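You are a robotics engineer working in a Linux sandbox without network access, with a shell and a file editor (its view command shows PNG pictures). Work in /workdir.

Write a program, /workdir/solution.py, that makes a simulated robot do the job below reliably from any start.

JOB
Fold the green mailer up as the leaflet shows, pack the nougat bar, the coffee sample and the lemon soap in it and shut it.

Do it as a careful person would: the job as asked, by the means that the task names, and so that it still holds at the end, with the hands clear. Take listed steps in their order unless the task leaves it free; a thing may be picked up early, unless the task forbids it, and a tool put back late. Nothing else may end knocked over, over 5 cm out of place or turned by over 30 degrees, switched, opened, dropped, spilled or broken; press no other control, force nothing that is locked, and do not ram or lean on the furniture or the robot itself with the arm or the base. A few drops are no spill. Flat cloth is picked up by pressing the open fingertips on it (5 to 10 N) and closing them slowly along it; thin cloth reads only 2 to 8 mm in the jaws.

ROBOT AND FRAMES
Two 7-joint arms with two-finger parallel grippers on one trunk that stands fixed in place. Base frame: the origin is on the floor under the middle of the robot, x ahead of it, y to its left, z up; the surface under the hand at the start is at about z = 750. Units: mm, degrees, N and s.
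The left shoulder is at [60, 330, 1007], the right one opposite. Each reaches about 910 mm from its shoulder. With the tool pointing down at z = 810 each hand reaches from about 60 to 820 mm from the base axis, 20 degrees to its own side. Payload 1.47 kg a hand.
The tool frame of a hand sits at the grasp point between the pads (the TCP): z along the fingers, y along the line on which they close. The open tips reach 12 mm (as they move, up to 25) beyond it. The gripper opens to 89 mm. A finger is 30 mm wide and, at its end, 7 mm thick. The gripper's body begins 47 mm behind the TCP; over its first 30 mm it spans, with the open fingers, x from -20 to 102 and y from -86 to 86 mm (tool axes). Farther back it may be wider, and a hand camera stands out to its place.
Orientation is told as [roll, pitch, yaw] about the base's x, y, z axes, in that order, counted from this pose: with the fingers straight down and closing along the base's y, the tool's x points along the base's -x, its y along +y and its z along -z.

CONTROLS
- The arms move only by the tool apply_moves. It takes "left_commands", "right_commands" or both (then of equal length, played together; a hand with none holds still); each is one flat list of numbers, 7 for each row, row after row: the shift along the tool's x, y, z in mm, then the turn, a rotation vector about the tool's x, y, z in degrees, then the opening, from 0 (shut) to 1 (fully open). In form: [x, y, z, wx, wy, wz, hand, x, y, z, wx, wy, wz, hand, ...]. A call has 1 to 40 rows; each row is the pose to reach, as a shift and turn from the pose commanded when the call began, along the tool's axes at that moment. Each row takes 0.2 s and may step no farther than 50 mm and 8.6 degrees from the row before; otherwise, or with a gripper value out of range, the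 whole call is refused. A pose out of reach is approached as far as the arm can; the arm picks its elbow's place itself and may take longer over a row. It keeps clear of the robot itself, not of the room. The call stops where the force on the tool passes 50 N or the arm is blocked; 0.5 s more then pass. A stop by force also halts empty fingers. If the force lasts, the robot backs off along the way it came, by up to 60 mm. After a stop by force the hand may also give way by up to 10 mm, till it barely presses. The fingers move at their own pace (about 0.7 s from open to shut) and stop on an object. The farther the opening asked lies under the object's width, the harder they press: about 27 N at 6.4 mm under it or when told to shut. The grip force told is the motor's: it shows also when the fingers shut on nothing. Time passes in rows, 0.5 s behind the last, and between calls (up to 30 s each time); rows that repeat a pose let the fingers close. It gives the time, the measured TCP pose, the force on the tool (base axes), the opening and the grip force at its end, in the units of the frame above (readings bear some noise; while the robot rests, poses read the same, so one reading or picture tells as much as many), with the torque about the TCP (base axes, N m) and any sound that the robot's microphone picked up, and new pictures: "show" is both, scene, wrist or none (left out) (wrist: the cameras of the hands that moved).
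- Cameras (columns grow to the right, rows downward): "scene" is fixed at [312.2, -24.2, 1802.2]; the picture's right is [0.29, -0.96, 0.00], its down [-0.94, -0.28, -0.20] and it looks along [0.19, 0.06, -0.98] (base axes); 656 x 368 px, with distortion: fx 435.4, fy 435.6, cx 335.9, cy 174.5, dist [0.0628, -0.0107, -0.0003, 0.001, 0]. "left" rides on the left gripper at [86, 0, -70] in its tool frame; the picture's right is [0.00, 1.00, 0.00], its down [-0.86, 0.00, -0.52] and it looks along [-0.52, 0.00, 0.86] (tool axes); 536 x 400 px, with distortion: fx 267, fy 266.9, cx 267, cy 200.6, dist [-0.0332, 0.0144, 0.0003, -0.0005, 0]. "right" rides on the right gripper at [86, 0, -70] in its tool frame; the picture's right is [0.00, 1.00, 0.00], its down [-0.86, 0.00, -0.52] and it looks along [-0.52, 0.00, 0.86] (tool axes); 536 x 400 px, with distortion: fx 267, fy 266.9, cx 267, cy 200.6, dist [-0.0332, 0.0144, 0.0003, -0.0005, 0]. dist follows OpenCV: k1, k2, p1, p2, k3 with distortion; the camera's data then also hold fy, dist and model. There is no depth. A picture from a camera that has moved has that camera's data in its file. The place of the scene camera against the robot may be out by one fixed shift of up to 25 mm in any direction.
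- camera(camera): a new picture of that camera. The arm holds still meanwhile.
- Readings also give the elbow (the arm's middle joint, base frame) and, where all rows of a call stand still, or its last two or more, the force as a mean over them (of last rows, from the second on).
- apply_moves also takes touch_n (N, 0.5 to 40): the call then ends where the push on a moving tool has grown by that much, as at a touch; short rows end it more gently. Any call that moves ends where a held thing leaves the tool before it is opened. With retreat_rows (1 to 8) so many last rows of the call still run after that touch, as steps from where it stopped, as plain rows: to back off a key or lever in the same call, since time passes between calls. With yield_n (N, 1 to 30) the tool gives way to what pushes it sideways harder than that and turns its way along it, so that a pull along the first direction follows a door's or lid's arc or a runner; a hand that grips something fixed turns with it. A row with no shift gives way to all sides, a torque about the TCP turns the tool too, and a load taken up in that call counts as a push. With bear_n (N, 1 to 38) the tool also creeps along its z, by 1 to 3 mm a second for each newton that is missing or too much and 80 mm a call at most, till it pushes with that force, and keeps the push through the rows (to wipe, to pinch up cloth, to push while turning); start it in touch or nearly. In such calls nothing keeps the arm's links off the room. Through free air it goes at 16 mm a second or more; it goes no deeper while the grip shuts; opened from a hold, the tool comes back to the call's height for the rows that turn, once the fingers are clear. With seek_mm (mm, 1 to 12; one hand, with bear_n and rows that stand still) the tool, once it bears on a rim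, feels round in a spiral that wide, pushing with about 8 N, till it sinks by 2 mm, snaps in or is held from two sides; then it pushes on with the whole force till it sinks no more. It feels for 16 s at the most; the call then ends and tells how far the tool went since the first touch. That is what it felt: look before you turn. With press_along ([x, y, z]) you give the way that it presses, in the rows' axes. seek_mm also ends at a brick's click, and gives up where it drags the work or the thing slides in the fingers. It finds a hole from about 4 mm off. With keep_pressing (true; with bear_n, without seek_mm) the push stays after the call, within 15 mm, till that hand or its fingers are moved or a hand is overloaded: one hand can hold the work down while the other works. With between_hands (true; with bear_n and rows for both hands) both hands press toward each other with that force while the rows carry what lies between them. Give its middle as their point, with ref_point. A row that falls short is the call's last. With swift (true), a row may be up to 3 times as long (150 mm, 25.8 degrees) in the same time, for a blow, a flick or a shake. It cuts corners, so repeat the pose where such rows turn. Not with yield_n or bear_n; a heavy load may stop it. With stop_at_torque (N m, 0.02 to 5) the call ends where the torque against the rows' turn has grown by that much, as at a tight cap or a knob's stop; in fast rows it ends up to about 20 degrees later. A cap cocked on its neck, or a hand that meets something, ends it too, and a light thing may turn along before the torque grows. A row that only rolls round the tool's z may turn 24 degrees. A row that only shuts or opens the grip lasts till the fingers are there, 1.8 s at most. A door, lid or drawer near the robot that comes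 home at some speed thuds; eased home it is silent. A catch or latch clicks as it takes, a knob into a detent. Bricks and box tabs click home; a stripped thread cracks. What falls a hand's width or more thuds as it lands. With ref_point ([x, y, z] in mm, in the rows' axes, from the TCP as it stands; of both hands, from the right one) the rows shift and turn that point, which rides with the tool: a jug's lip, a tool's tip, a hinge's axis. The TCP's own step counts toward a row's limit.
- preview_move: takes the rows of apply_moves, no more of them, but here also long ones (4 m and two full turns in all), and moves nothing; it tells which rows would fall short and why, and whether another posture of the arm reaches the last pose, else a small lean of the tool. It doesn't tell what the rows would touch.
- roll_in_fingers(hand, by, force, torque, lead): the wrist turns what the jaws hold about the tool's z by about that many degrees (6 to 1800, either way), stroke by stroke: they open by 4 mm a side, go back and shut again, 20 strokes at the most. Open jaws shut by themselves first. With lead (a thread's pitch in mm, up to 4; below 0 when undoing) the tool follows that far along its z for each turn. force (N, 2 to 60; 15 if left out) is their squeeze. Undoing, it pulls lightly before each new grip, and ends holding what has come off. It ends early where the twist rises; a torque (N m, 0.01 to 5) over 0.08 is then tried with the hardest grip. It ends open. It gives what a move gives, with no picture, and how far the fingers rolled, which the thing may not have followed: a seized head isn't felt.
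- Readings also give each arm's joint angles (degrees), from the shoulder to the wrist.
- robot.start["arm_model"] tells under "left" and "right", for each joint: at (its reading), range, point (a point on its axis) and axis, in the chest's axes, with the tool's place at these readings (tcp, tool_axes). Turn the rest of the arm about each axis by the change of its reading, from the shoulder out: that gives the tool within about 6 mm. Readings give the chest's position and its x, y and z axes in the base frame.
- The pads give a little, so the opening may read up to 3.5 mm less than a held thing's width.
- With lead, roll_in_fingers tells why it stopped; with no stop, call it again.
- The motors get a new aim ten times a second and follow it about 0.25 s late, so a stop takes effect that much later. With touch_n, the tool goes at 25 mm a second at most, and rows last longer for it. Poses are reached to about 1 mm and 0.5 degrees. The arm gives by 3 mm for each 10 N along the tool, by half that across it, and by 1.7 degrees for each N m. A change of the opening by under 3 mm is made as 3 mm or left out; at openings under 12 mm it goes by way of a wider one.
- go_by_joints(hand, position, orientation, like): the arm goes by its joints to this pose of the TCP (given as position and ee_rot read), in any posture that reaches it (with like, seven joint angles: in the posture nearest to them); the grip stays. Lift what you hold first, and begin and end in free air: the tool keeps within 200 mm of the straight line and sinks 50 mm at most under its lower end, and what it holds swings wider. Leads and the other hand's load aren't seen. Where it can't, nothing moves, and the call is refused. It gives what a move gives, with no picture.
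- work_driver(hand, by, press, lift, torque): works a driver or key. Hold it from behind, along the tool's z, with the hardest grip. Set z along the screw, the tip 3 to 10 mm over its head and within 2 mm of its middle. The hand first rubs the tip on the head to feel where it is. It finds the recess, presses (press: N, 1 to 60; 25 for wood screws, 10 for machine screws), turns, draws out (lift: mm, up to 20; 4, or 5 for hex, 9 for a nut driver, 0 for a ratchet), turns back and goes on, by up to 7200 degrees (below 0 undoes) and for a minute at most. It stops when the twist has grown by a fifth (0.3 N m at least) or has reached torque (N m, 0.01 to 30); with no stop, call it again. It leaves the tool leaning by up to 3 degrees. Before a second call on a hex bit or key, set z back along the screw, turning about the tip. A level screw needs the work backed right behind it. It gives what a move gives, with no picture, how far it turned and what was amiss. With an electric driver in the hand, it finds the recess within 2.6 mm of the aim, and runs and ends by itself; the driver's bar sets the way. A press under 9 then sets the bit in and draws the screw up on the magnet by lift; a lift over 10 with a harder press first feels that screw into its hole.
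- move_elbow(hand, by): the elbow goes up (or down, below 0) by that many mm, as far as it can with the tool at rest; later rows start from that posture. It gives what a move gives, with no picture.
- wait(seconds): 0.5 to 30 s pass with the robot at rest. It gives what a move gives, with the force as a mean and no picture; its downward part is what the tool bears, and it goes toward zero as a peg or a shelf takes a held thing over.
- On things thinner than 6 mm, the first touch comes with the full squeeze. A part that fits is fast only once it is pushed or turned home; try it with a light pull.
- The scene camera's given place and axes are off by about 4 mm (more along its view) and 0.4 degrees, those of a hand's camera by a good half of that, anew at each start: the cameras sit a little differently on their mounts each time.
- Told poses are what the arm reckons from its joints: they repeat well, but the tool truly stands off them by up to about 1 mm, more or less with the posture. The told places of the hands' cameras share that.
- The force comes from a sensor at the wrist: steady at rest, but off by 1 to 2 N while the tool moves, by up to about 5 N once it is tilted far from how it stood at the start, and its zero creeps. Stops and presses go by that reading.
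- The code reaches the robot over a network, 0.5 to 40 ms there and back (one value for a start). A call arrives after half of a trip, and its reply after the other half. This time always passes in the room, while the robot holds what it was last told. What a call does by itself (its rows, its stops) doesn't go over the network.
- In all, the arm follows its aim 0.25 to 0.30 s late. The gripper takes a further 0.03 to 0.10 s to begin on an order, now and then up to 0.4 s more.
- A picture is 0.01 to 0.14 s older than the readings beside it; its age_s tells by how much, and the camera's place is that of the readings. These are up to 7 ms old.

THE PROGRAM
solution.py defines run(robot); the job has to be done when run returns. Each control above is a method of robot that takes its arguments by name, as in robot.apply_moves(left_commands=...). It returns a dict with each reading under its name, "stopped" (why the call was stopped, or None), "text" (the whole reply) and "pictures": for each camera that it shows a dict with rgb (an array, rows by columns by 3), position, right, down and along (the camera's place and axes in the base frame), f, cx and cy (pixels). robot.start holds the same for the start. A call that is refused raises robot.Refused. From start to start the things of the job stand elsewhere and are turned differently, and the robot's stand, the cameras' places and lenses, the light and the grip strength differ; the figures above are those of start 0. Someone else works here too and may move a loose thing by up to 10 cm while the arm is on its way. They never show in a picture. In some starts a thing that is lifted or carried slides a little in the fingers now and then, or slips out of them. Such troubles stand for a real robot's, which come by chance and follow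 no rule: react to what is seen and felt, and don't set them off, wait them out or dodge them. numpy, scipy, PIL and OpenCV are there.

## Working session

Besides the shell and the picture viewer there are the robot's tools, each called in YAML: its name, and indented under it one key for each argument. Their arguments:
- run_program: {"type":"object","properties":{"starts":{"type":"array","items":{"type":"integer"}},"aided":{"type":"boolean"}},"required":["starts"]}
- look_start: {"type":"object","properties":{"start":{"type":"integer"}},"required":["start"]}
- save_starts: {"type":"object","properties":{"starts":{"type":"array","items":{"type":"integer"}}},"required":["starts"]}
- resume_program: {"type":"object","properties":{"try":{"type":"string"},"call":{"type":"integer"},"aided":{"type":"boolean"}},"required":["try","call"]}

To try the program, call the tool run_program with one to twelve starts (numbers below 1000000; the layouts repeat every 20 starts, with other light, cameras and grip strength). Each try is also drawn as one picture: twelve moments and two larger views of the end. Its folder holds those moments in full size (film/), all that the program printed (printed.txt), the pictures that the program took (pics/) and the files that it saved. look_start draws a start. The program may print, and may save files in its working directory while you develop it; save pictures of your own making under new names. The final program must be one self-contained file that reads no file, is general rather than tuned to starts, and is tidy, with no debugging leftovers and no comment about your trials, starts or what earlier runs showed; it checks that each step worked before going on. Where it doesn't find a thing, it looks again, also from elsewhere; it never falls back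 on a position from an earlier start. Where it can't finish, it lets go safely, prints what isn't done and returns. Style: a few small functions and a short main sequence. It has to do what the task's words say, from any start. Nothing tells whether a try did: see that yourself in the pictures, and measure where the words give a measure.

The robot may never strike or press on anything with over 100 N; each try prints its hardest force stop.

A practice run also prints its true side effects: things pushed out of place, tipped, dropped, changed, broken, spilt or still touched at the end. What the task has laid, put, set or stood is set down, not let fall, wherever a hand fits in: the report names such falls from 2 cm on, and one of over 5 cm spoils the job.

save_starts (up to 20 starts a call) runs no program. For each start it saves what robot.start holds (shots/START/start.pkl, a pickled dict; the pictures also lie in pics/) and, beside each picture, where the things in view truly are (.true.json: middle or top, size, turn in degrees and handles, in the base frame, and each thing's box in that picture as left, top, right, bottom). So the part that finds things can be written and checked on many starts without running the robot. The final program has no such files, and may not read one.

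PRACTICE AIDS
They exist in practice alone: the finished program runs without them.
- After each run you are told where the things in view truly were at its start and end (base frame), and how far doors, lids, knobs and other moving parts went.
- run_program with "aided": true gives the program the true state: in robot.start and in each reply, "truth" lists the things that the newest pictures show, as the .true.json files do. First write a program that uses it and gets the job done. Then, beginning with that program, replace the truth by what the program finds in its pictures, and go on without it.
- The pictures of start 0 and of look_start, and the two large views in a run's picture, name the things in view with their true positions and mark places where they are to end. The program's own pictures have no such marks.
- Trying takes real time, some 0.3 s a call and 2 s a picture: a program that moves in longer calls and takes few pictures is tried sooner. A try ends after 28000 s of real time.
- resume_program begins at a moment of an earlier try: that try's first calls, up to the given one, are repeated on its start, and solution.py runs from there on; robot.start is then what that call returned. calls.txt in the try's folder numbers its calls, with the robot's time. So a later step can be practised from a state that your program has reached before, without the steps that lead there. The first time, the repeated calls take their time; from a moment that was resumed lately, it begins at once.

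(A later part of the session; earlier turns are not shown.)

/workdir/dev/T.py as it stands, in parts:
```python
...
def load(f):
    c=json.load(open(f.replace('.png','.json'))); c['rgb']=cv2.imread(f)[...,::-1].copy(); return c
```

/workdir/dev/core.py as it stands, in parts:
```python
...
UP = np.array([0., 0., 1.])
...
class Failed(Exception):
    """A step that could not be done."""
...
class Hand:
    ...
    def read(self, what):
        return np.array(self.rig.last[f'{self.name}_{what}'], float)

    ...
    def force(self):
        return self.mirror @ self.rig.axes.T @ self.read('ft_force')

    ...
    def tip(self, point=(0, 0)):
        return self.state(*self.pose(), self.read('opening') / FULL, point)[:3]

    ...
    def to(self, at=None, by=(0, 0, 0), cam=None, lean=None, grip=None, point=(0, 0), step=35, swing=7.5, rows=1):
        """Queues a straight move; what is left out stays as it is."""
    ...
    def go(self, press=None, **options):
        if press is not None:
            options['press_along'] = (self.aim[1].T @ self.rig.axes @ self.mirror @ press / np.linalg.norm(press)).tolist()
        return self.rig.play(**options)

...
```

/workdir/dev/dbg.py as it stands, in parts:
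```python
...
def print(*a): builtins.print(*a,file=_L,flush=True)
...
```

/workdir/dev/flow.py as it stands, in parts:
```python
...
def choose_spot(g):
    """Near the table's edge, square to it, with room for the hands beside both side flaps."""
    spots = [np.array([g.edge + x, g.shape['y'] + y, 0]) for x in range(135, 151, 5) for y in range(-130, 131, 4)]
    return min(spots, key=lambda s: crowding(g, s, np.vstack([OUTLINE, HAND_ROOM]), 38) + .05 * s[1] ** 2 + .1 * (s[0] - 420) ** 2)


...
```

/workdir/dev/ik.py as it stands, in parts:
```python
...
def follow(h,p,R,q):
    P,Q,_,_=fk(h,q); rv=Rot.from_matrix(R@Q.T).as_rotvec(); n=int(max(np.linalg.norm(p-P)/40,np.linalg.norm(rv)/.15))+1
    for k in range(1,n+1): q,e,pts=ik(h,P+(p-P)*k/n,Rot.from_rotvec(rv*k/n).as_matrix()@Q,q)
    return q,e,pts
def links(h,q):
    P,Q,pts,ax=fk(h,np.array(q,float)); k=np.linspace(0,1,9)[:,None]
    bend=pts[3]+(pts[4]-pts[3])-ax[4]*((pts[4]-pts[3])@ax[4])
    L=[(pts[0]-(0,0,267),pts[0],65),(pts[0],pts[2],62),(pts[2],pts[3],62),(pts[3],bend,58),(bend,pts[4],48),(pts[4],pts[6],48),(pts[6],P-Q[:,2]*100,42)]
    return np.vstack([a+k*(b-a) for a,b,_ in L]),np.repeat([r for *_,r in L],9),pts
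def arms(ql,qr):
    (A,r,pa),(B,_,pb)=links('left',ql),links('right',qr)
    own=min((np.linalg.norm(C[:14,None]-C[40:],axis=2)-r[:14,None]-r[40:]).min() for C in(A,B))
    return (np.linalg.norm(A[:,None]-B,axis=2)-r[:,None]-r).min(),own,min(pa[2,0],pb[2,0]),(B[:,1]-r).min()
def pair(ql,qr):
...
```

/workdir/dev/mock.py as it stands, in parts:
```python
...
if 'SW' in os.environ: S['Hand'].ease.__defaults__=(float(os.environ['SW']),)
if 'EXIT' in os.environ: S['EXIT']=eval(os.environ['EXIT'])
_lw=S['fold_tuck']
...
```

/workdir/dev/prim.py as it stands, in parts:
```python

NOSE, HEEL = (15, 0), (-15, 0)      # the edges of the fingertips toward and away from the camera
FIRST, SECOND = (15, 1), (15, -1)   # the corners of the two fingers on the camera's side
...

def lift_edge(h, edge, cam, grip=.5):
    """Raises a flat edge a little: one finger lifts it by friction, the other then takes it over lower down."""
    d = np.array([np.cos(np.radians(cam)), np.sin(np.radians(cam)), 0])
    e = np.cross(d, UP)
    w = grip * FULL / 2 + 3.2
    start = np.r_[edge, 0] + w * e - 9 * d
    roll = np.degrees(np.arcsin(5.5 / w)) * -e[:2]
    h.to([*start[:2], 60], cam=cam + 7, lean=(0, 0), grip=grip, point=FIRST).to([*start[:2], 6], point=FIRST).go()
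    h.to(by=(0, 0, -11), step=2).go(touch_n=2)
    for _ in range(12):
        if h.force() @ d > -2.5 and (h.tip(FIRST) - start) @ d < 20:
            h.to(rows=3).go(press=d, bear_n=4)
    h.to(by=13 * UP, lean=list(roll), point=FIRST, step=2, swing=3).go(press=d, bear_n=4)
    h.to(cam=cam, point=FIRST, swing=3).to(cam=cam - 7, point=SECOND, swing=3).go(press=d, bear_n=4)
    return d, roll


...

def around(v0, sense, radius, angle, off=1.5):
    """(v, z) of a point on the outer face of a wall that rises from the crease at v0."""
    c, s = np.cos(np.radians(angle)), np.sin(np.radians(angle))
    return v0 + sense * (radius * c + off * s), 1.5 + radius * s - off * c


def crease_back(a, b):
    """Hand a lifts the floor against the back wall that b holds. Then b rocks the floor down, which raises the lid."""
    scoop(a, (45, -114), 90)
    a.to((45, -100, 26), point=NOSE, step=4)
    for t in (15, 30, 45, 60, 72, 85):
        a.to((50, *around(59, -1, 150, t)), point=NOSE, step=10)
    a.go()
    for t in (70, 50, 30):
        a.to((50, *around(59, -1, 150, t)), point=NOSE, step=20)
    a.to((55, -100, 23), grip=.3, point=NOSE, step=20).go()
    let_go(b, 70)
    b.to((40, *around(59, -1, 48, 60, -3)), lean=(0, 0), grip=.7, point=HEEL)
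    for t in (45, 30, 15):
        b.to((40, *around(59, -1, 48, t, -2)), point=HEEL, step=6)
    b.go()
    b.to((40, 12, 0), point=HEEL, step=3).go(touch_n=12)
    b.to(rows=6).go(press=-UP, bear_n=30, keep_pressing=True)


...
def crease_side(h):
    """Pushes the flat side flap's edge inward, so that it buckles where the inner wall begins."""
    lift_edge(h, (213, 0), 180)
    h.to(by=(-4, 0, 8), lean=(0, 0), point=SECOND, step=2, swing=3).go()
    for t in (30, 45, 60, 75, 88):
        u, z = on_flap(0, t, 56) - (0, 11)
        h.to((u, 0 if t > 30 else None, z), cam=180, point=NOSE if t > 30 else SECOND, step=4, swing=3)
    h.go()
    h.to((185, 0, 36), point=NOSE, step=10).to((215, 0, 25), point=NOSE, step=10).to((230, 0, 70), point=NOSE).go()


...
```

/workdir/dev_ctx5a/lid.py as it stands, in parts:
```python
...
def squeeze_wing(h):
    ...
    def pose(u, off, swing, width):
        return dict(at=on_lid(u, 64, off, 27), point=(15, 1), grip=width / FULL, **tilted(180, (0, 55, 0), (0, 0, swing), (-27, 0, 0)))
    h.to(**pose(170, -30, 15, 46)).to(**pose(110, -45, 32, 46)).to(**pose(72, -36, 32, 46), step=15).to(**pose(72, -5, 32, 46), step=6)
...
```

```bash
cd /workdir/dev; cat > t15.py <<'E'
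import pickle,re,numpy as np,ik
from scipy.spatial.transform import Rotation as Rot
O=pickle.load(open('../runs/073_start13/prev.pkl','rb'))
for lean,z,x,rows,q,t in O:
    m=re.search(r'row (\d+): ([^;)]*)',t)
    if not m: continue
    for p,R,_ in rows: q,e,pts=ik.follow('right',p,R,q)
    B,r,_=ik.links('right',q); d=np.hypot(B[:,0]-60,B[:,1]-330); i=(d-r).argmin()
    print(lean,z,x,m.group(2)[19:],'link %.1f'%(i/9),B[i].round(),round(d[i]-r[i]-65),'J5',pts[4].round(),'J6',pts[5].round(),'J7',pts[6].round())
E
python3 t15.py; grep -o "hand would fall short.*" ../runs/073_start13/printed.txt | head -0; python3 -c "
import pickle;O=pickle.load(open('/workdir/runs/073_start13/prev.pkl','rb'));print(O[13][-1][:900])"
```

```text
0 160 300 d link 4.9 [ 271.  259. 1178.] 110 J5 [ 271.  259. 1178.] J6 [ 271.  259. 1178.] J7 [ 297.  332. 1082.]
25 15 200 the other arm link 5.9 [127. 160. 922.] 69 J5 [  71.   86. 1004.] J6 [  71.   86. 1004.] J7 [127. 160. 922.]
25 15 230 the other arm link 5.9 [157. 173. 922.] 71 J5 [ 101.   99. 1003.] J6 [ 101.   99. 1003.] J7 [157. 173. 922.]
25 15 260 the other arm link 5.9 [187. 186. 922.] 79 J5 [ 131.  112. 1003.] J6 [ 131.  112. 1003.] J7 [187. 186. 922.]
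25 80 200 the other arm link 5.9 [127. 160. 987.] 69 J5 [  66.   88. 1066.] J6 [  66.   88. 1066.] J7 [127. 160. 987.]
25 80 230 the other arm link 5.9 [157. 173. 987.] 71 J5 [  95.  101. 1065.] J6 [  95.  101. 1065.] J7 [157. 173. 987.]
25 80 260 the other arm link 5.9 [187. 186. 987.] 79 J5 [ 123.  114. 1065.] J6 [ 123.  114. 1065.] J7 [187. 186. 987.]
25 160 200 the other arm link 5.9 [ 127.  160. 1067.] 69 J5 [  62.   89. 1144.] J6 [  62.   89. 1144.] J7 [ 127.  160. 1067.]
25 160 230 the other arm link 5.9 [ 157.  186. 1067.] 60 J5 [  91.  115. 1144.] J6 [  91.  115. 1144.] J7 [ 157.  186. 1067.]
25 160 260 the other arm link 5.9 [ 187.  212. 1067.] 60 J5 [ 119.  141. 1143.] J6 [ 119.  141. 1143.] J7 [ 187.  212. 1067.]
45 15 200 the robot's body link 5.9 [ 77. 199. 888.] 19 J5 [ 10. 123. 958.] J6 [ 10. 123. 958.] J7 [ 77. 199. 888.]
45 15 230 the other arm link 5.9 [107. 186. 888.] 39 J5 [ 40. 110. 958.] J6 [ 40. 110. 958.] J7 [107. 186. 888.]
45 15 260 the other arm link 5.9 [137. 173. 888.] 62 J5 [ 70.  97. 958.] J6 [ 70.  97. 958.] J7 [137. 173. 888.]
45 15 300 the other arm link 5.9 [177. 173. 888.] 83 J5 [111.  97. 958.] J6 [111.  97. 958.] J7 [177. 173. 888.]
45 80 200 the other arm link 5.9 [ 77. 160. 953.] 58 J5 [   3.   85. 1016.] J6 [   3.   85. 1016.] J7 [ 77. 160. 953.]
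45 80 230 the other arm link 5.9 [107. 160. 953.] 63 J5 [  33.   85. 1016.] J6 [  33.   85. 1016.] J7 [107. 160. 953.]
45 80 260 the other arm link 5.9 [137. 160. 953.] 73 J5 [  63.   85. 1015.] J6 [  63.   85. 1015.] J7 [137. 160. 953.]
45 80 300 the other arm link 5.9 [177. 160. 953.] 93 J5 [ 103.   85. 1015.] J6 [ 103.   85. 1015.] J7 [177. 160. 953.]
45 160 200 the other arm link 5.9 [  77.  147. 1033.] 70 J5 [  -4.   74. 1089.] J6 [  -4.   74. 1089.] J7 [  77.  147. 1033.]
45 160 230 the other arm link 5.9 [ 107.  147. 1033.] 76 J5 [  26.   74. 1088.] J6 [  26.   74. 1088.] J7 [ 107.  147. 1033.]
45 160 260 the other arm link 5.9 [ 137.  160. 1033.] 73 J5 [  55.   87. 1088.] J6 [  55.   87. 1088.] J7 [ 137.  160. 1033.]
45 160 300 the other arm link 5.9 [ 177.  173. 1033.] 83 J5 [  95.  100. 1088.] J6 [  95.  100. 1088.] J7 [ 177.  173. 1033.]
right hand would fall short: row 20, 21, 22, 23, 24, 25, 26, 27, 28, 29, 30, 31, 32, 33 (row 20: the arm would meet the other arm; short by 14.0 mm and 0.0 degrees; no clear posture reaches the last pose from here; it does with the tool turned by [19.0, 21.0, 9.0] degrees about the base axes)
```

```bash
cd /workdir/dev
python3 - <<'E'
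import re
s=open('ik.py').read()
s=s.replace("return (np.linalg.norm(A[:,None]-B,axis=2)-r[:,None]-r).min(),own","e=r+45*(np.arange(len(r))<11)\n    return (np.linalg.norm(A[:,None]-B,axis=2)-e[:,None]-e).min(),own")
open('ik.py','w').write(s)
s=open('flow.py').read()
s=s.replace("""    spots = [np.array([g.edge + x, g.shape['y'] + y, 0]) for x in range(135, 151, 5) for y in range(-130, 131, 4)]""",
"""    spots = [np.array([g.edge + x, y, FACING * y]) for x in range(135, 151, 5) for y in g.shape['y'] + np.arange(-130, 131, 4)]""")
s=s.replace("MOUNT = ","FACING = .08\nMOUNT = ",1)
open('flow.py','w').write(s)
s=open('mock.py').read()
s=s.replace("if 'EXIT' in","if 'FACING' in os.environ: S['FACING']=float(os.environ['FACING'])\nif 'EXIT' in")
open('mock.py','w').write(s)
E
./F; cd ..; for f in 0 .05 .09; do echo F $f; FACING=$f N=12 VEL=999 python3 dev/mock.py 13 17 11 12; done
```

```text
F 0
== 13 calls 230 at 394 215 24 [350 173] [400 80]
 20 scoop:463<crease_back r {'arms': 26}
 105 close_side:583<fold_side l {'own': 26, 'margin': 0}
== 17 calls 230 at 426 76 -20 [405 126] [400 0]
 131 close_side:583<fold_side r {'board': 1}
== 11 calls 236 at 528 61 -11 [490 127] [430 0]
== 12 calls 234 at 515 155 20 [490 73] [430 0]
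F .05
== 13 calls 230 at 394 215 24xxx [345 189] [400 80]
 20 scoop:463<crease_back r {'arms': 42}
 67 fold_ear:550<fold_ears l {'own': 23, 'margin': 2}
 97 lift_edge:455<crease_side l {'own': 19, 'margin': 1}
 99 crease_side:563<fold_side l {'own': 24, 'margin': 2}
 104 close_side:583<fold_side l {'own': 12, 'reach': 8, 'margin': 0}
 112 lock_side:598<lock l {'back': -170, 'margin': 1}
 139 lock_side:598<lock r {'arms': 44}
== 17 calls 230 at 426 76 -20 [405 126] [400 0]
 131 close_side:583<fold_side r {'board': 1}
== 11 calls 240 at 528 61 -11xx [490 179] [430 0]
== 12 calls 230 at 515 155 20 [492 98] [430 0]
F .09
== 13 calls 230 at 394 215 24xxx [355 209] [400 80]
 67 fold_ear:550<fold_ears l {'own': 14, 'margin': 0}
 94 lift_edge:450<crease_side l {'back': -168}
 99 crease_side:563<fold_side l {'own': 20, 'margin': 1}
 102 observe:707<fold_side l {'back': -173}
 104 close_side:583<fold_side l {'own': 12, 'reach': 22, 'margin': 0}
 112 lock_side:598<lock l {'own': 22, 'back': -177, 'margin': 1}
 139 lock_side:598<lock r {'arms': 42, 'margin': 1}
== 17 calls 230 at 426 76 -20 [405 126] [400 0]
 131 close_side:583<fold_side r {'board': 1}
== 11 calls 240 at 528 61 -11 [490 179] [430 0]
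 148 rest:423<fold_side r {'back': -105}
== 12 calls 230 at 515 155 20 [490 141] [430 0]
```

```bash
cd /workdir/dev; sed -i 's/(h.tip(NOSE)\[:2\] - edge) @ d > 32/(h.tip(NOSE) - (*edge, 0)) @ d > 32/' prim.py; ./F; cd ..; N=12 VEL=999 python3 dev/mock.py $(seq 0 19) 2>&1 | cut -c1-100; dev/M
```

```text
== 0 calls 224 at 429 37 -35x [405 -1]x [400 0]
 21 scoop:465<crease_back l {'back': -162}
 22 crease_back:482<raise_walls l {'back': -161}
 60 release_walls:540<raise_walls lr {'back': -182}
== 1 calls 224 at 402 -1 -0 [355 1] [400 0]
 21 scoop:465<crease_back r {'back': -187}
 22 crease_back:482<raise_walls r {'back': -186}
 24 let_go:441<crease_back l {'back': -182}
 25 crease_back:490<raise_walls l {'back': -182}
 28 raise_front:509<raise_walls r {'back': -181}
 29 flatten:498<raise_front r {'back': -164}
 42 observe:711<raise_walls l {'back': -164}
 43 raise_back:522<raise_walls l {'back': -164}
 47 flatten:498<raise_back l {'back': -164}
 60 release_walls:540<raise_walls lr {'back': -200}
== 2 calls 224 at 397 13 1 [345 15] [400 0]
 21 scoop:465<crease_back r {'back': -189}
 22 crease_back:482<raise_walls r {'back': -189}
 24 let_go:441<crease_back l {'back': -185}
 25 crease_back:490<raise_walls l {'back': -185}
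 28 raise_front:509<raise_walls r {'back': -185}
 29 flatten:498<raise_front r {'back': -172}
 42 observe:711<raise_walls l {'back': -172}
 43 raise_back:522<raise_walls l {'back': -172}
 47 flatten:498<raise_back l {'back': -172}
 60 release_walls:540<raise_walls lr {'back': -200}
 104 close_side:586<fold_side l {'own': 28}
== 3 calls 224 at 472 59 -5 [440 45] [400 0]
== 4 calls 224 at 493 72 34 [440 34] [400 0]
== 5 calls 224 at 373 -45 17 [357 12] [400 0]
 21 scoop:465<crease_back r {'back': -185}
 22 crease_back:482<raise_walls r {'back': -184}
 24 let_go:441<crease_back l {'back': -179}
 25 crease_back:490<raise_walls l {'back': -179}
 28 raise_front:509<raise_walls r {'back': -179}
 60 release_walls:540<raise_walls lr {'back': -198}
 128 close_side:586<fold_side r {'board': 1}
== 6 calls 226 at 420 24 7xx [405 2] [400 0]
 21 scoop:465<crease_back r {'back': -162}
 22 crease_back:482<raise_walls r {'back': -161}
 60 release_walls:540<raise_walls lr {'back': -182}
== 7 calls 224 at 428 -50 -1 [405 -44] [400 0]
 104 close_side:586<fold_side r {'board': 4}
 128 close_side:586<fold_side l {'board': 2}
== 8 calls 225 at 415 30 14xx [405 0] [400 0]
 21 scoop:465<crease_back r {'back': -162}
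 22 crease_back:482<raise_walls r {'back': -161}
 60 release_walls:540<raise_walls lr {'back': -182}
== 9 calls 224 at 446 31 20 [400 41] [400 0]
== 10 calls 228 at 367 -90 -6 [355 -0] [400 0]
 25 scoop:465<crease_back l {'back': -187}
 26 crease_back:482<raise_walls l {'back': -186}
 28 let_go:441<crease_back r {'back': -182}
 29 crease_back:490<raise_walls r {'back': -182}
 32 raise_front:509<raise_walls l {'back': -181}
 33 flatten:498<raise_front l {'back': -164}
 46 observe:711<raise_walls r {'back': -164}
 47 raise_back:522<raise_walls r {'back': -164}
 51 flatten:498<raise_back r {'back': -164}
 64 release_walls:540<raise_walls lr {'back': -200}
== 11 calls 230 at 528 61 -11 [490 127] [430 0]
== 12 calls 228 at 515 155 20 [490 73] [430 0]
== 13 calls 224 at 394 215 24 [350 173] [400 80]
 105 close_side:586<fold_side l {'own': 26, 'margin': 0}
== 14 calls 224 at 477 41 20 [440 -1] [400 0]
== 15 calls 236 at 402 -49 111 [340 5] [400 0]
 33 scoop:465<crease_back r {'back': -190}
 34 crease_back:482<raise_walls r {'back': -190}
 36 let_go:441<crease_back l {'back': -186}
 37 crease_back:490<raise_walls l {'back': -186}
 40 raise_front:509<raise_walls r {'back': -186}
 41 flatten:498<raise_front r {'back': -175}
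 54 observe:711<raise_walls l {'back': -175}
 55 raise_back:522<raise_walls l {'back': -175}
 59 flatten:498<raise_back l {'back': -175}
 72 release_walls:540<raise_walls lr {'back': -200}
 116 close_side:586<fold_side l {'own': 27}
== 16 calls 224 at 387 19 5 [355 1] [400 0]
 21 scoop:465<crease_back r {'back': -187}
 22 crease_back:482<raise_walls r {'back': -186}
 24 let_go:441<crease_back l {'back': -182}
 25 crease_back:490<raise_walls l {'back': -182}
 28 raise_front:509<raise_walls r {'back': -181}
 29 flatten:498<raise_front r {'back': -164}
 42 observe:711<raise_walls l {'back': -164}
 43 raise_back:522<raise_walls l {'back': -164}
 47 flatten:498<raise_back l {'back': -164}
 60 release_walls:540<raise_walls lr {'back': -200}
== 17 calls 224 at 426 76 -20 [405 126] [400 0]
 128 close_side:586<fold_side r {'board': 1}
== 18 calls 224 at 383 72 7 [355 22] [400 0]
 21 scoop:465<crease_back r {'back': -187}
 22 crease_back:482<raise_walls r {'back': -187}
 24 let_go:441<crease_back l {'back': -182}
 25 crease_back:490<raise_walls l {'back': -182}
 28 raise_front:509<raise_walls r {'back': -182}
 29 flatten:498<raise_front r {'back': -166}
 42 observe:711<raise_walls l {'back': -166}
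 43 raise_back:522<raise_walls l {'back': -166}
 47 flatten:498<raise_back l {'back': -166}
 60 release_walls:540<raise_walls lr {'back': -200}
== 19 calls 224 at 432 8 6 [400 -10] [400 0]
 21 scoop:465<crease_back l {'back': -164}
 22 crease_back:482<raise_walls l {'back': -163}
 60 release_walls:540<raise_walls lr {'back': -183}
 129 close_side:586<fold_side l {'reach': 10, 'margin': 0}
```

```bash
cd /workdir/dev; python3 - <<'E'
from sub import sub
s=open('prim.py').read()
a=s.index('def lift_edge'); b=s.index('def around')
s=s[:a]+'''def lift_edge(h, edge, cam, lead=1):
    """Raises a flat edge a little: the leading finger lifts it by friction, the other then takes it over lower down."""
    first, second = (15, lead), (15, -lead)
    d = np.array([np.cos(np.radians(cam)), np.sin(np.radians(cam)), 0])
    across = lead * np.cross(d, UP)
    start, roll = np.r_[edge, 0] + 25.4 * across - 9 * d, -12.5 * across[:2]
    h.to([*start[:2], 60], cam=cam + 7 * lead, lean=(0, 0), grip=.5, point=first).to([*start[:2], 6], point=first).go()
    h.to(by=(0, 0, -11), step=2).go(touch_n=2)
    for _ in range(12):
        if h.force() @ d > -2.5 and (h.tip(first) - start) @ d < 20:
            h.to(rows=3).go(press=d, bear_n=4)
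    h.to(by=13 * UP, lean=list(roll), point=first, step=2, swing=3).go(press=d, bear_n=4)
    h.to(cam=cam - 2.5 * lead, point=first, swing=2).to(cam=cam - 7 * lead, point=second, swing=2).go(press=d, bear_n=4)
    return second, roll


def scoop(h):
    """Gets both fingers under the flat front edge. The wrist keeps to the middle between the shoulders."""
    d = np.array([0, 1, 0])
    finger, roll = lift_edge(h, (45, -114), 90, 1 if abs(h.rig.shape['y']) < 90 else -1)
    h.to(by=(0, 4, 15), lean=(roll[0], -25), point=finger, step=2, swing=3).go(press=d, bear_n=4)
    h.to(by=(0, 2, 5), cam=90, lean=(0, -45), point=finger, swing=3).go()
    if h.force()[1] < -6.5 or h.tip(NOSE)[1] > -82:
        raise Failed('the fingers are not under the front edge')


'''+s[b:]
open('prim.py','w').write(s)
sub('prim.py',"scoop(a, (45, -114), 90)","scoop(a)","FIRST, SECOND = (15, -1), (15, 1)   # the corners of the two fingers on the camera's side\n","",
"    lift_edge(h, (213, 0), 180)\n    h.to(by=(-4, 0, 8), lean=(0, 0), point=SECOND,","    finger, _ = lift_edge(h, (213, 0), 180)\n    h.to(by=(-4, 0, 8), lean=(0, 0), point=finger,","NOSE if t > 30 else SECOND","NOSE if t > 30 else finger","(-15, 0)      #","(-15, 0)  #")
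sub('lid.py',"point=SECOND, grip=width","point=(15, 1), grip=width")
E
./F; cd ..; N=12 VEL=999 python3 dev/mock.py 13 17 11 12 1 19 2>&1 | cut -c1-100; dev/M
```

```text
== 13 calls 224 at 394 215 24 [350 173] [400 80]
 105 close_side:585<fold_side l {'own': 26, 'margin': 0}
== 17 calls 224 at 426 76 -20 [405 126] [400 0]
 128 close_side:585<fold_side r {'board': 1}
== 11 calls 230 at 528 61 -11 [490 127] [430 0]
== 12 calls 228 at 515 155 20 [490 73] [430 0]
== 1 calls 224 at 402 -1 -0 [355 1] [400 0]
== 19 calls 224 at 432 8 6 [400 -10] [400 0]
 129 close_side:585<fold_side l {'reach': 10, 'margin': 0}
```

run_program:
  starts: [13,7,17,15]
  aided: true

```text
start 13: the program ran to its end; ended at 450 s after 203 calls; force stops 1, the hardest at 96 N; side effects: none; picture: runs/074_start13/film.png
truly, at the start (base frame, mm): green mailer middle [397.0, 216.0, 751.0], turned -66.0 degrees; nougat bar middle [567.0, 599.0, 767.0], turned 162.0 degrees; green mailer inside top [400.0, 217.0, 753.0], turned -66.0 degrees; coffee sample middle [479.0, -133.0, 767.0], turned 122.0 degrees; lemon soap middle [405.0, -188.0, 767.0], turned 131.0 degrees; green mailer left back ear middle [429.0, 357.0, 751.0], turned to 0.0 degrees (shut 90.0, open 0.0); green mailer left lid wing middle [515.0, 382.0, 751.0], turned to 0.0 degrees (shut 90.0, open 0.0); green mailer left inner wall middle [321.0, 386.0, 751.0], turned to 0.0 degrees (shut 90.0, open 0.0); green mailer left wall top middle [334.0, 357.0, 751.0], turned to 0.0 degrees (shut 90.0, open 0.0); green mailer left outer wall middle [347.0, 328.0, 751.0], turned to -0.0 degrees (shut 90.0, open 0.0); left sample board middle [567.0, 599.0, 754.0], turned 159.0 degrees; green mailer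 back wall middle [477.0, 252.0, 751.0], turned to -0.0 degrees (shut 90.0, open 0.0); green mailer right inner wall middle [473.0, 45.0, 751.0], turned to 0.0 degrees (shut 90.0, open 0.0); green mailer lid middle [556.0, 287.0, 751.0], turned to -0.0 degrees (shut 90.0, open 0.0); green mailer right wall top middle [460.0, 74.0, 751.0], turned to 0.0 degrees (shut 90.0, open 0.0); green mailer left front ear middle [270.0, 286.0, 751.0], turned to -0.0 degrees (shut 90.0, open 0.0)
truly, at the end (base frame, mm): green mailer middle [369.0, 166.0, 751.0], turned -90.0 degrees; green mailer inside top [373.0, 166.0, 753.0], turned -90.0 degrees; coffee sample middle [479.0, -133.0, 767.0], turned 122.0 degrees; lemon soap middle [405.0, -188.0, 767.0], turned 131.0 degrees; green mailer left lid wing middle [462.0, 269.0, 859.0], turned to 0.3 degrees (shut 90.0, open 0.0); green mailer tuck flap middle [506.0, 165.0, 927.0], turned to -1.2 degrees (shut 90.0, open 0.0); green mailer left wall top middle [369.0, 256.0, 809.0], turned to 92.3 degrees (shut 90.0, open 0.0); green mailer lid middle [461.0, 165.0, 858.0], turned to -30.7 degrees (shut 90.0, open 0.0); right sample board middle [443.0, -160.0, 754.0], turned 126.0 degrees; green mailer left outer wall middle [369.0, 259.0, 781.0], turned to 89.5 degrees (shut 90.0, open 0.0); green mailer left inner wall middle [369.0, 252.0, 781.0], turned to 87.0 degrees (shut 90.0, open 0.0); green mailer back wall middle [429.0, 165.0, 781.0], turned to 87.9 degrees (shut 90.0, open 0.0); left sample board middle [567.0, 599.0, 754.0], turned 159.0 degrees; green mailer front wall middle [309.0, 166.0, 780.0], turned to 88.3 degrees (shut 90.0, open 0.0); green mailer right lid wing middle [461.0, 62.0, 859.0], turned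 to 0.2 degrees (shut 90.0, open 0.0); green mailer right inner wall middle [369.0, -21.0, 752.0], turned to -0.1 degrees (shut 90.0, open 0.0)
truly, parts that move: green mailer left back ear turns from 90 (shut) to 0 (open) degrees: 0 at the start, -77.3 to 157.6 on the way, 89.5 at the end; green mailer left lid wing turns from 90 (shut) to 0 (open) degrees: 0 at the start, 0 to 0.3 on the way, 0.3 at the end; green mailer left inner wall turns from 90 (shut) to 0 (open) degrees: 0 at the start, 0 to 122.7 on the way, 87 at the end; green mailer left wall top turns from 90 (shut) to 0 (open) degrees: 0 at the start, 0 to 92.8 on the way, 92.3 at the end; green mailer left outer wall turns from 90 (shut) to 0 (open) degrees: -0 at the start, -0 to 90.6 on the way, 89.5 at the end; green mailer back wall turns from 90 (shut) to 0 (open) degrees: -0 at the start, -0 to 162.7 on the way, 87.9 at the end; green mailer right inner wall turns from 90 (shut) to 0 (open) degrees: 0 at the start, -0.1 to 0 on the way, -0.1 at the end; green mailer lid turns from 90 (shut) to 0 (open) degrees: -0 at the start, -61 to 7.5 on the way, -30.7 at the end

start 7: the program ran to its end; ended at 974 s after 401 calls; force stops 0; side effects: none; picture: runs/074_start7/film.png
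truly, at the start (base frame, mm): green mailer middle [430.0, -49.0, 751.0], turned -91.0 degrees; nougat bar middle [425.0, 345.0, 767.0], turned -65.0 degrees; green mailer inside top [434.0, -49.0, 753.0], turned -91.0 degrees; coffee sample middle [410.0, -419.0, 767.0], turned -102.0 degrees; lemon soap middle [501.0, -432.0, 767.0], turned -93.0 degrees; green mailer left front ear middle [345.0, 68.0, 751.0], turned to -0.0 degrees (shut 90.0, open 0.0); green mailer left outer wall middle [432.0, 74.0, 751.0], turned to -0.0 degrees (shut 90.0, open 0.0); green mailer left wall top middle [432.0, 106.0, 751.0], turned to 0.0 degrees (shut 90.0, open 0.0); green mailer left inner wall middle [433.0, 138.0, 751.0], turned to 0.0 degrees (shut 90.0, open 0.0); right sample board middle [454.0, -425.0, 754.0], turned -98.0 degrees; green mailer front wall middle [343.0, -48.0, 751.0], turned to 0.0 degrees (shut 90.0, open 0.0); green mailer left back ear middle [519.0, 66.0, 751.0], turned to 0.0 degrees (shut 90.0, open 0.0); green mailer back wall middle [519.0, -50.0, 751.0], turned to -0.0 degrees (shut 90.0, open 0.0); green mailer right inner wall middle [428.0, -236.0, 751.0], turned to 0.0 degrees (shut 90.0, open 0.0); green mailer left lid wing middle [607.0, 52.0, 751.0], turned to 0.0 degrees (shut 90.0, open 0.0); green mailer right wall top middle [428.0, -204.0, 751.0], turned to 0.0 degrees (shut 90.0, open 0.0)
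truly, at the end (base frame, mm): green mailer middle [402.0, -1.0, 751.0], turned -90.0 degrees; green mailer right wall top middle [403.0, -91.0, 810.0], turned to 87.8 degrees (shut 90.0, open 0.0); green mailer left wall top middle [402.0, 89.0, 810.0], turned to 87.7 degrees (shut 90.0, open 0.0); left sample board middle [425.0, 345.0, 754.0], turned -68.0 degrees; green mailer right outer wall middle [403.0, -94.0, 781.0], turned to 89.5 degrees (shut 90.0, open 0.0); green mailer left outer wall middle [402.0, 93.0, 781.0], turned to 89.5 degrees (shut 90.0, open 0.0); green mailer right lid wing middle [402.0, -79.0, 788.0], turned to 101.4 degrees (shut 90.0, open 0.0); green mailer right inner wall middle [403.0, -87.0, 781.0], turned to 91.5 degrees (shut 90.0, open 0.0); green mailer left inner wall middle [402.0, 86.0, 781.0], turned to 91.6 degrees (shut 90.0, open 0.0); green mailer left lid wing middle [401.0, 77.0, 788.0], turned to 101.9 degrees (shut 90.0, open 0.0); right sample board middle [454.0, -425.0, 754.0], turned -98.0 degrees; green mailer lid middle [403.0, -1.0, 809.0], turned to 89.7 degrees (shut 90.0, open 0.0); green mailer back wall middle [461.0, -1.0, 781.0], turned to 91.2 degrees (shut 90.0, open 0.0); green mailer tuck flap middle [346.0, -1.0, 782.0], turned to 89.9 degrees (shut 90.0, open 0.0); green mailer front wall middle [343.0, -1.0, 780.0], turned to 89.2 degrees (shut 90.0, open 0.0)
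truly, parts that move: green mailer left front ear turns from 90 (shut) to 0 (open) degrees: -0 at the start, -73.7 to 158.4 on the way, 89.5 at the end; green mailer left outer wall turns from 90 (shut) to 0 (open) degrees: -0 at the start, -0 to 90.6 on the way, 89.5 at the end; green mailer left wall top turns from 90 (shut) to 0 (open) degrees: 0 at the start, 0 to 91.1 on the way, 87.7 at the end; green mailer left inner wall turns from 90 (shut) to 0 (open) degrees: 0 at the start, 0 to 135.9 on the way, 91.6 at the end; green mailer front wall turns from 90 (shut) to 0 (open) degrees: 0 at the start, 0 to 161.1 on the way, 89.2 at the end; green mailer left back ear turns from 90 (shut) to 0 (open) degrees: 0 at the start, -78.5 to 155.4 on the way, 89.5 at the end; green mailer back wall turns from 90 (shut) to 0 (open) degrees: -0 at the start, -0 to 162.9 on the way, 91.2 at the end; green mailer right inner wall turns from 90 (shut) to 0 (open) degrees: 0 at the start, 0 to 123.1 on the way, 91.5 at the end

start 17: the program ran to its end; ended at 896 s after 356 calls; force stops 0; side effects: none; picture: runs/074_start17/film.png
truly, at the start (base frame, mm): green mailer middle [427.0, 79.0, 751.0], turned -109.0 degrees; nougat bar middle [591.0, 457.0, 767.0], turned 106.0 degrees; green mailer inside top [431.0, 77.0, 753.0], turned -109.0 degrees; coffee sample middle [428.0, -224.0, 767.0], turned -98.0 degrees; lemon soap middle [519.0, -231.0, 767.0], turned -89.0 degrees; green mailer left outer wall middle [468.0, 194.0, 751.0], turned to -0.0 degrees (shut 90.0, open 0.0); green mailer left front ear middle [384.0, 217.0, 751.0], turned to -0.0 degrees (shut 90.0, open 0.0); green mailer left wall top middle [479.0, 225.0, 751.0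], turned to 0.0 degrees (shut 90.0, open 0.0); green mailer left inner wall middle [489.0, 255.0, 751.0], turned to 0.0 degrees (shut 90.0, open 0.0); green mailer front wall middle [344.0, 108.0, 751.0], turned to 0.0 degrees (shut 90.0, open 0.0); green mailer left back ear middle [548.0, 159.0, 751.0], turned to 0.0 degrees (shut 90.0, open 0.0); green mailer right inner wall middle [365.0, -97.0, 751.0], turned to 0.0 degrees (shut 90.0, open 0.0); green mailer right wall top middle [375.0, -67.0, 751.0], turned to 0.0 degrees (shut 90.0, open 0.0); green mailer back wall middle [510.0, 49.0, 751.0], turned to -0.0 degrees (shut 90.0, open 0.0); green mailer right outer wall middle [386.0, -37.0, 751.0], turned to -0.0 degrees (shut 90.0, open 0.0); green mailer right back ear middle [470.0, -60.0, 751.0], turned to 0.0 degrees (shut 90.0, open 0.0)
truly, at the end (base frame, mm): right sample board middle [472.0, -227.0, 754.0], turned -94.0 degrees; green mailer right wall top middle [401.0, -94.0, 810.0], turned to 85.2 degrees (shut 90.0, open 0.0); green mailer left wall top middle [401.0, 87.0, 810.0], turned to 86.8 degrees (shut 90.0, open 0.0); green mailer right outer wall middle [401.0, -97.0, 781.0], turned to 89.5 degrees (shut 90.0, open 0.0); green mailer right lid wing middle [400.0, -82.0, 788.0], turned to 99.7 degrees (shut 90.0, open 0.0); green mailer right inner wall middle [401.0, -90.0, 782.0], turned to 94.1 degrees (shut 90.0, open 0.0); green mailer left outer wall middle [401.0, 90.0, 781.0], turned to 89.5 degrees (shut 90.0, open 0.0); green mailer left lid wing middle [400.0, 75.0, 788.0], turned to 99.4 degrees (shut 90.0, open 0.0); green mailer left inner wall middle [401.0, 83.0, 781.0], turned to 92.5 degrees (shut 90.0, open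 0.0); green mailer lid middle [401.0, -3.0, 809.0], turned to 89.3 degrees (shut 90.0, open 0.0); green mailer back wall middle [459.0, -3.0, 781.0], turned to 91.1 degrees (shut 90.0, open 0.0); left sample board middle [591.0, 457.0, 754.0], turned 103.0 degrees; green mailer tuck flap middle [344.0, -3.0, 783.0], turned to 90.3 degrees (shut 90.0, open 0.0); green mailer front wall middle [341.0, -3.0, 780.0], turned to 89.2 degrees (shut 90.0, open 0.0)
truly, parts that move: green mailer left outer wall turns from 90 (shut) to 0 (open) degrees: -0 at the start, -0 to 90.5 on the way, 89.5 at the end; green mailer left front ear turns from 90 (shut) to 0 (open) degrees: -0 at the start, -31.6 to 154.9 on the way, 89.5 at the end; green mailer left wall top turns from 90 (shut) to 0 (open) degrees: 0 at the start, 0 to 91.2 on the way, 86.8 at the end; green mailer left inner wall turns from 90 (shut) to 0 (open) degrees: 0 at the start, 0 to 122.9 on the way, 92.5 at the end; green mailer front wall turns from 90 (shut) to 0 (open) degrees: 0 at the start, 0 to 150.1 on the way, 89.2 at the end; green mailer left back ear turns from 90 (shut) to 0 (open) degrees: 0 at the start, -78.2 to 159.1 on the way, 89.5 at the end; green mailer right inner wall turns from 90 (shut) to 0 (open) degrees: 0 at the start, 0 to 136.8 on the way, 94.1 at the end; green mailer right wall top turns from 90 (shut) to 0 (open) degrees: 0 at the start, 0 to 89.2 on the way, 85.2 at the end

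start 15: the program ran to its end; ended at 389 s after 179 calls; force stops 1, the hardest at 50 N; side effects: none; picture: runs/074_start15/film.png
truly, at the start (base frame, mm): green mailer middle [402.0, -50.0, 751.0], turned 20.0 degrees; nougat bar middle [509.0, 295.0, 767.0], turned -108.0 degrees; green mailer inside top [400.0, -46.0, 753.0], turned 20.0 degrees; coffee sample middle [440.0, -307.0, 767.0], turned -155.0 degrees; lemon soap middle [485.0, -388.0, 767.0], turned -146.0 degrees; green mailer right back ear middle [480.0, 72.0, 751.0], turned to 0.0 degrees (shut 90.0, open 0.0); green mailer right lid wing middle [437.0, 151.0, 751.0], turned to 0.0 degrees (shut 90.0, open 0.0); green mailer back wall middle [371.0, 33.0, 751.0], turned to -0.0 degrees (shut 90.0, open 0.0); green mailer lid middle [341.0, 114.0, 751.0], turned to -0.0 degrees (shut 90.0, open 0.0); green mailer right outer wall middle [517.0, -7.0, 751.0], turned to -0.0 degrees (shut 90.0, open 0.0); green mailer right wall top middle [547.0, 4.0, 751.0], turned to 0.0 degrees (shut 90.0, open 0.0); green mailer right inner wall middle [577.0, 15.0, 751.0], turned to 0.0 degrees (shut 90.0, open 0.0); green mailer tuck flap middle [312.0, 191.0, 751.0], turned to -0.0 degrees (shut 90.0, open 0.0); left sample board middle [509.0, 295.0, 754.0], turned -111.0 degrees; green mailer right front ear middle [541.0, -91.0, 751.0], turned to -0.0 degrees (shut 90.0, open 0.0); right sample board middle [462.0, -347.0, 754.0], turned -151.0 degrees
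truly, at the end (base frame, mm): green mailer middle [347.0, -1.0, 752.0], turned -89.0 degrees; nougat bar middle [509.0, 295.0, 767.0], turned -108.0 degrees; green mailer inside top [351.0, -1.0, 753.0], turned -89.0 degrees; coffee sample middle [440.0, -307.0, 767.0], turned -155.0 degrees; lemon soap middle [485.0, -388.0, 767.0], turned -146.0 degrees; left sample board middle [509.0, 295.0, 754.0], turned -111.0 degrees; right sample board middle [462.0, -347.0, 754.0], turned -151.0 degrees; green mailer right inner wall middle [349.0, -187.0, 752.0], turned to -0.0 degrees (shut 90.0, open 0.0); green mailer left inner wall middle [345.0, 186.0, 752.0], turned to -0.0 degrees (shut 90.0, open 0.0); green mailer right wall top middle [349.0, -155.0, 752.0], turned to 0.1 degrees (shut 90.0, open 0.0); green mailer left wall top middle [345.0, 154.0, 752.0], turned to 0.1 degrees (shut 90.0, open 0.0); green mailer left back ear middle [432.0, 116.0, 752.0], turned to 0.3 degrees (shut 90.0, open 0.0); green mailer right back ear middle [435.0, -116.0, 752.0], turned to 0.1 degrees (shut 90.0, open 0.0); green mailer left outer wall middle [345.0, 122.0, 752.0], turned to 0.0 degrees (shut 90.0, open 0.0); green mailer right outer wall middle [348.0, -123.0, 752.0], turned to 0.1 degrees (shut 90.0, open 0.0); green mailer left lid wing middle [521.0, 105.0, 752.0], turned to 0.3 degrees (shut 90.0, open 0.0)
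truly, parts that move: green mailer right back ear turns from 90 (shut) to 0 (open) degrees: 0 at the start, 0 to 0.1 on the way, 0.1 at the end; green mailer right lid wing turns from 90 (shut) to 0 (open) degrees: 0 at the start, 0 to 0.2 on the way, 0.2 at the end; green mailer back wall turns from 90 (shut) to 0 (open) degrees: -0 at the start, -0 to 5.7 on the way, -0 at the end; green mailer lid turns from 90 (shut) to 0 (open) degrees: -0 at the start, -0 to 0.2 on the way, 0.1 at the end; green mailer right outer wall turns from 90 (shut) to 0 (open) degrees: -0 at the start, -0 to 0.1 on the way, 0.1 at the end; green mailer right wall top turns from 90 (shut) to 0 (open) degrees: 0 at the start, 0 to 0.2 on the way, 0.1 at the end; green mailer right inner wall turns from 90 (shut) to 0 (open) degrees: 0 at the start, 0 to 0 on the way, -0 at the end; green mailer tuck flap turns from 90 (shut) to 0 (open) degrees: -0 at the start, -0 to -0 on the way, -0 at the end
```

```bash
cd /workdir; sed -i 's/grep "!!\\|FAIL/grep -v "left the tool" $d\/log.txt | grep "!!\\|FAIL/; s/fall short" $d\/log.txt/fall short"/' dev/R; dev/R 074 200 12; echo; awk '/== 5/,0' runs/074_start13/log.txt | cut -c1-230 | tail -22
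```

```text
## 074_start13 == 4 fold_side 275.4 left edge 204.0 goal [354.         174.03049549   0.        ]
lock_side       352s  liw=119 lwt=57 BOX -6 0 1 y-0 t0 !!left hand row 5 (row 5: the arm would meet the robot's body; short by 0.0 mm and 0.0 degrees)
lock_side       360s  BOX -6 0 1 y-0 t0 !!left hand row 1 (row 1: the arm would meet the robot's body; short by 0.0 mm and 0.0 degrees)
lock_side       372s  BOX -5 1 1 y-1 t0 !!left hand row 2 (row 2: the arm would meet the robot's body; short by 3.0 mm and 0.0 degrees)
lock_side       372s  liw=86 BOX 13 -4 1 y-3 t0 !!STOP:row 1 (left hand): the force on the tool passed its limit at 96 N (the readings are from after the  
fold_side: stopped in row 1 (left hand): the force on the tool passed its limit at 96 N (the readings are from after the stop); the commanded pose is now the measured one
clear_hands     377s  BOX 10 -4 1 y-3 t0 !!STOP:row 8 (left hand): the arm was blocked (arm near the robot's body); the commanded pose is now the m 
rest            378s  BOX 10 -4 1 y-3 t0 !!STOP:row 1 (left hand): the arm was blocked (arm near the robot's body); the commanded pose is now the m 
fold_side: the mailer is not seen as expected
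fold_side: the mailer is not seen as expected
fold_side: the mailer is not seen as expected
FAILED the mailer is not seen as expected
## 074_start15 == 1 raise_walls 29.1 edge 204.0 goal [339.           5.64803198   0.        ]
drag            57s  BOX -17 35 1 y115 t0 !!STOP:row 7 (right hand): the force on the tool passed its limit at 50 N (the readings are from after the 
raise_walls: the lid has not come off the table
raise_walls: the fingers are not under the front edge
raise_walls: the fingers are not under the front edge
raise_walls: the fingers are not under the front edge
FAILED the fingers are not under the front edge
## 074_start17 == 12 shut 825.6 edge 255.0 goal [405.         132.37722003   0.        ]
pack: the lemon soap is not in the tray
DONE 895.7
## 074_start7 == 12 shut 903.2 edge 258.0 goal [408.         -34.95312824   0.        ]
raise_walls: the fingers are not under the front edge
pack: the coffee sample is not in the tray
pack: the lemon soap is not in the tray
DONE 974.3
```

```bash
cd /workdir; grep "^SEE\|^lift_edge\|^scoop\|raise_walls:\|STOP\|^hold" runs/074_start15/log.txt | sed 's/!!STOP:row/!!/; s/the commanded.*//' | cut -c1-170 | head -48
```

```text
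SEE lrlrlr n1295 r0.003 at 403 -48 110.5 err 1.2 1.6 0.5
SEE lr n598 r0.003 at 402 -49 110.3 err 0.3 1.2 0.3
SEE lr n605 r0.002 at 389 -48 95.8 err 0.6 1.1 -0.2
drag            57s |l 94.9 -21.3 2.9 F 0.6 -0.3 1.3 op0.0/23 |r 77.3 74.4 2.6 F 0.7 -1.6 3.3 op0.0/23 | BOX -17 35 1 y115 t0 !! 7 (right hand): the force on the tool pas
SEE lr n605 r0.002 at 388 -42 88.0 err -0.0 0.3 0.0
SEE lr n561 r0.002 at 375 -41 75.8 err 0.0 0.3 -0.2
SEE lr n534 r0.001 at 370 -37 57.3 err 0.6 0.7 0.3
SEE lr n548 r0.001 at 361 -29 44.2 err 0.1 0.5 0.2
SEE lr n619 r0.001 at 358 -12 19.8 err 0.1 0.9 -0.2
SEE lr n613 r0.001 at 344 11 -0.3 err 0.5 0.4 -0.3
hold            145s |l 0.7 92.5 11.9 F 0.1 0.3 0.0 | 
hold            147s |l 1.1 92.8 6.1 F -0.1 0.2 0.3 | touch 
hold            148s |l -0.8 94.2 5.5 F 4.4 -6.3 21.0 | 
lift_edge       151s |r 46.8 -141.1 6.9 F -0.5 -0.4 0.1 | 
lift_edge       152s |r 47.5 -140.7 -0.1 F -0.4 -0.5 0.5 | touch 
lift_edge       153s |r 47.1 -137.5 -0.2 F -0.6 -0.5 0.0 | BOX 2 2 2 y0 t0 
lift_edge       155s |r 47.6 -133.0 0.1 F -0.1 -2.7 0.4 | BOX 2 3 2 y0 t0 
lift_edge       156s |r 47.7 -126.9 7.9 F -0.5 -0.7 -0.2 | BOX 2 3 2 y0 t0 
lift_edge       159s |r 43.7 -120.8 8.0 F -0.6 -2.0 2.8 | BOX 2 3 2 y0 t0 
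scoop           161s |r 44.7 -104.1 17.3 F -0.6 -0.4 0.3 | BOX 2 3 2 y0 t0 
scoop           163s |r 47.2 -95.4 13.7 F -0.6 -0.7 0.3 | BOX 2 3 2 y0 t0 
observe         191s |l 53.9 32.9 58.5 F 0.3 -0.4 -0.5 | BOX 2 4 1 y0 t0 !! 5 (left hand): the held thing left the tool; 
SEE l n225 r0.002 at 346 12 -0.2 err -0.8 2.6 -0.2 f=145(0) b=2(0) l=-2(0)
raise_walls: the lid has not come off the table
SEE lr n612 r0.001 at 347 10 -0.3 err -0.1 1.4 -0.3
SEE lr n619 r0.001 at 341 6 -0.4 err 0.2 0.6 -0.4
hold            238s |l -0.5 92.0 11.8 F -0.3 0.4 0.1 | 
hold            239s |l -0.1 92.0 6.1 F 0.4 0.4 0.8 | touch 
hold            241s |l -1.8 93.2 5.1 F 4.5 -5.0 20.4 | 
lift_edge       243s |r 47.4 -140.8 6.3 F -0.6 -0.5 -0.3 | 
lift_edge       245s |r 47.8 -141.4 -0.1 F -0.3 -0.4 0.4 | touch 
lift_edge       246s |r 48.0 -136.9 -0.0 F -0.3 -0.8 -0.1 | 
lift_edge       247s |r 48.1 -133.7 -0.0 F -0.2 -3.4 0.8 | BOX 3 2 2 y0 t0 
lift_edge       249s |r 48.8 -131.3 7.3 F -0.4 -0.4 0.2 | BOX 3 2 2 y0 t0 
lift_edge       251s |r 44.5 -130.6 6.1 F 0.5 -6.2 0.8 | BOX 3 5 2 y0 t0 
scoop           254s |r 45.0 -127.1 13.8 F -0.5 -7.9 -0.1 | bw=4 fw=2 BOX 4 6 6 y0 t5 
scoop           257s |r 46.1 -119.7 10.9 F -0.5 -8.5 0.4 | BOX 4 6 7 y0 t6 
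raise_walls: the fingers are not under the front edge
SEE lr n613 r0.001 at 342 4 -0.2 err 0.2 0.8 -0.2
hold            293s |l 0.4 92.6 11.7 F 0.2 0.5 -0.2 | 
hold            295s |l 0.7 92.3 6.0 F -0.3 0.3 0.3 | touch 
hold            296s |l -1.0 93.8 5.2 F 5.1 -5.6 20.5 | BOX 2 2 2 y0 t0 
lift_edge       298s |r 47.9 -142.3 6.2 F -0.5 -0.5 -0.1 | BOX 2 2 2 y0 t0 
lift_edge       300s |r 47.1 -142.3 -0.3 F -0.1 -0.0 1.4 | BOX 2 2 2 y0 t0 touch 
lift_edge       301s |r 47.7 -137.9 -0.2 F -0.4 -0.3 0.0 | BOX 2 2 2 y0 t0 
lift_edge       302s |r 47.9 -133.9 -0.1 F -0.4 -0.8 0.2 | BOX 2 2 2 y0 t0 
lift_edge       304s |r 48.0 -133.5 -0.5 F 1.5 -4.7 3.7 | BOX 2 2 2 y0 t0 
lift_edge       306s |r 48.1 -129.4 7.2 F -0.4 -0.1 -0.3 | BOX 3 3 2 y0 t0 
```

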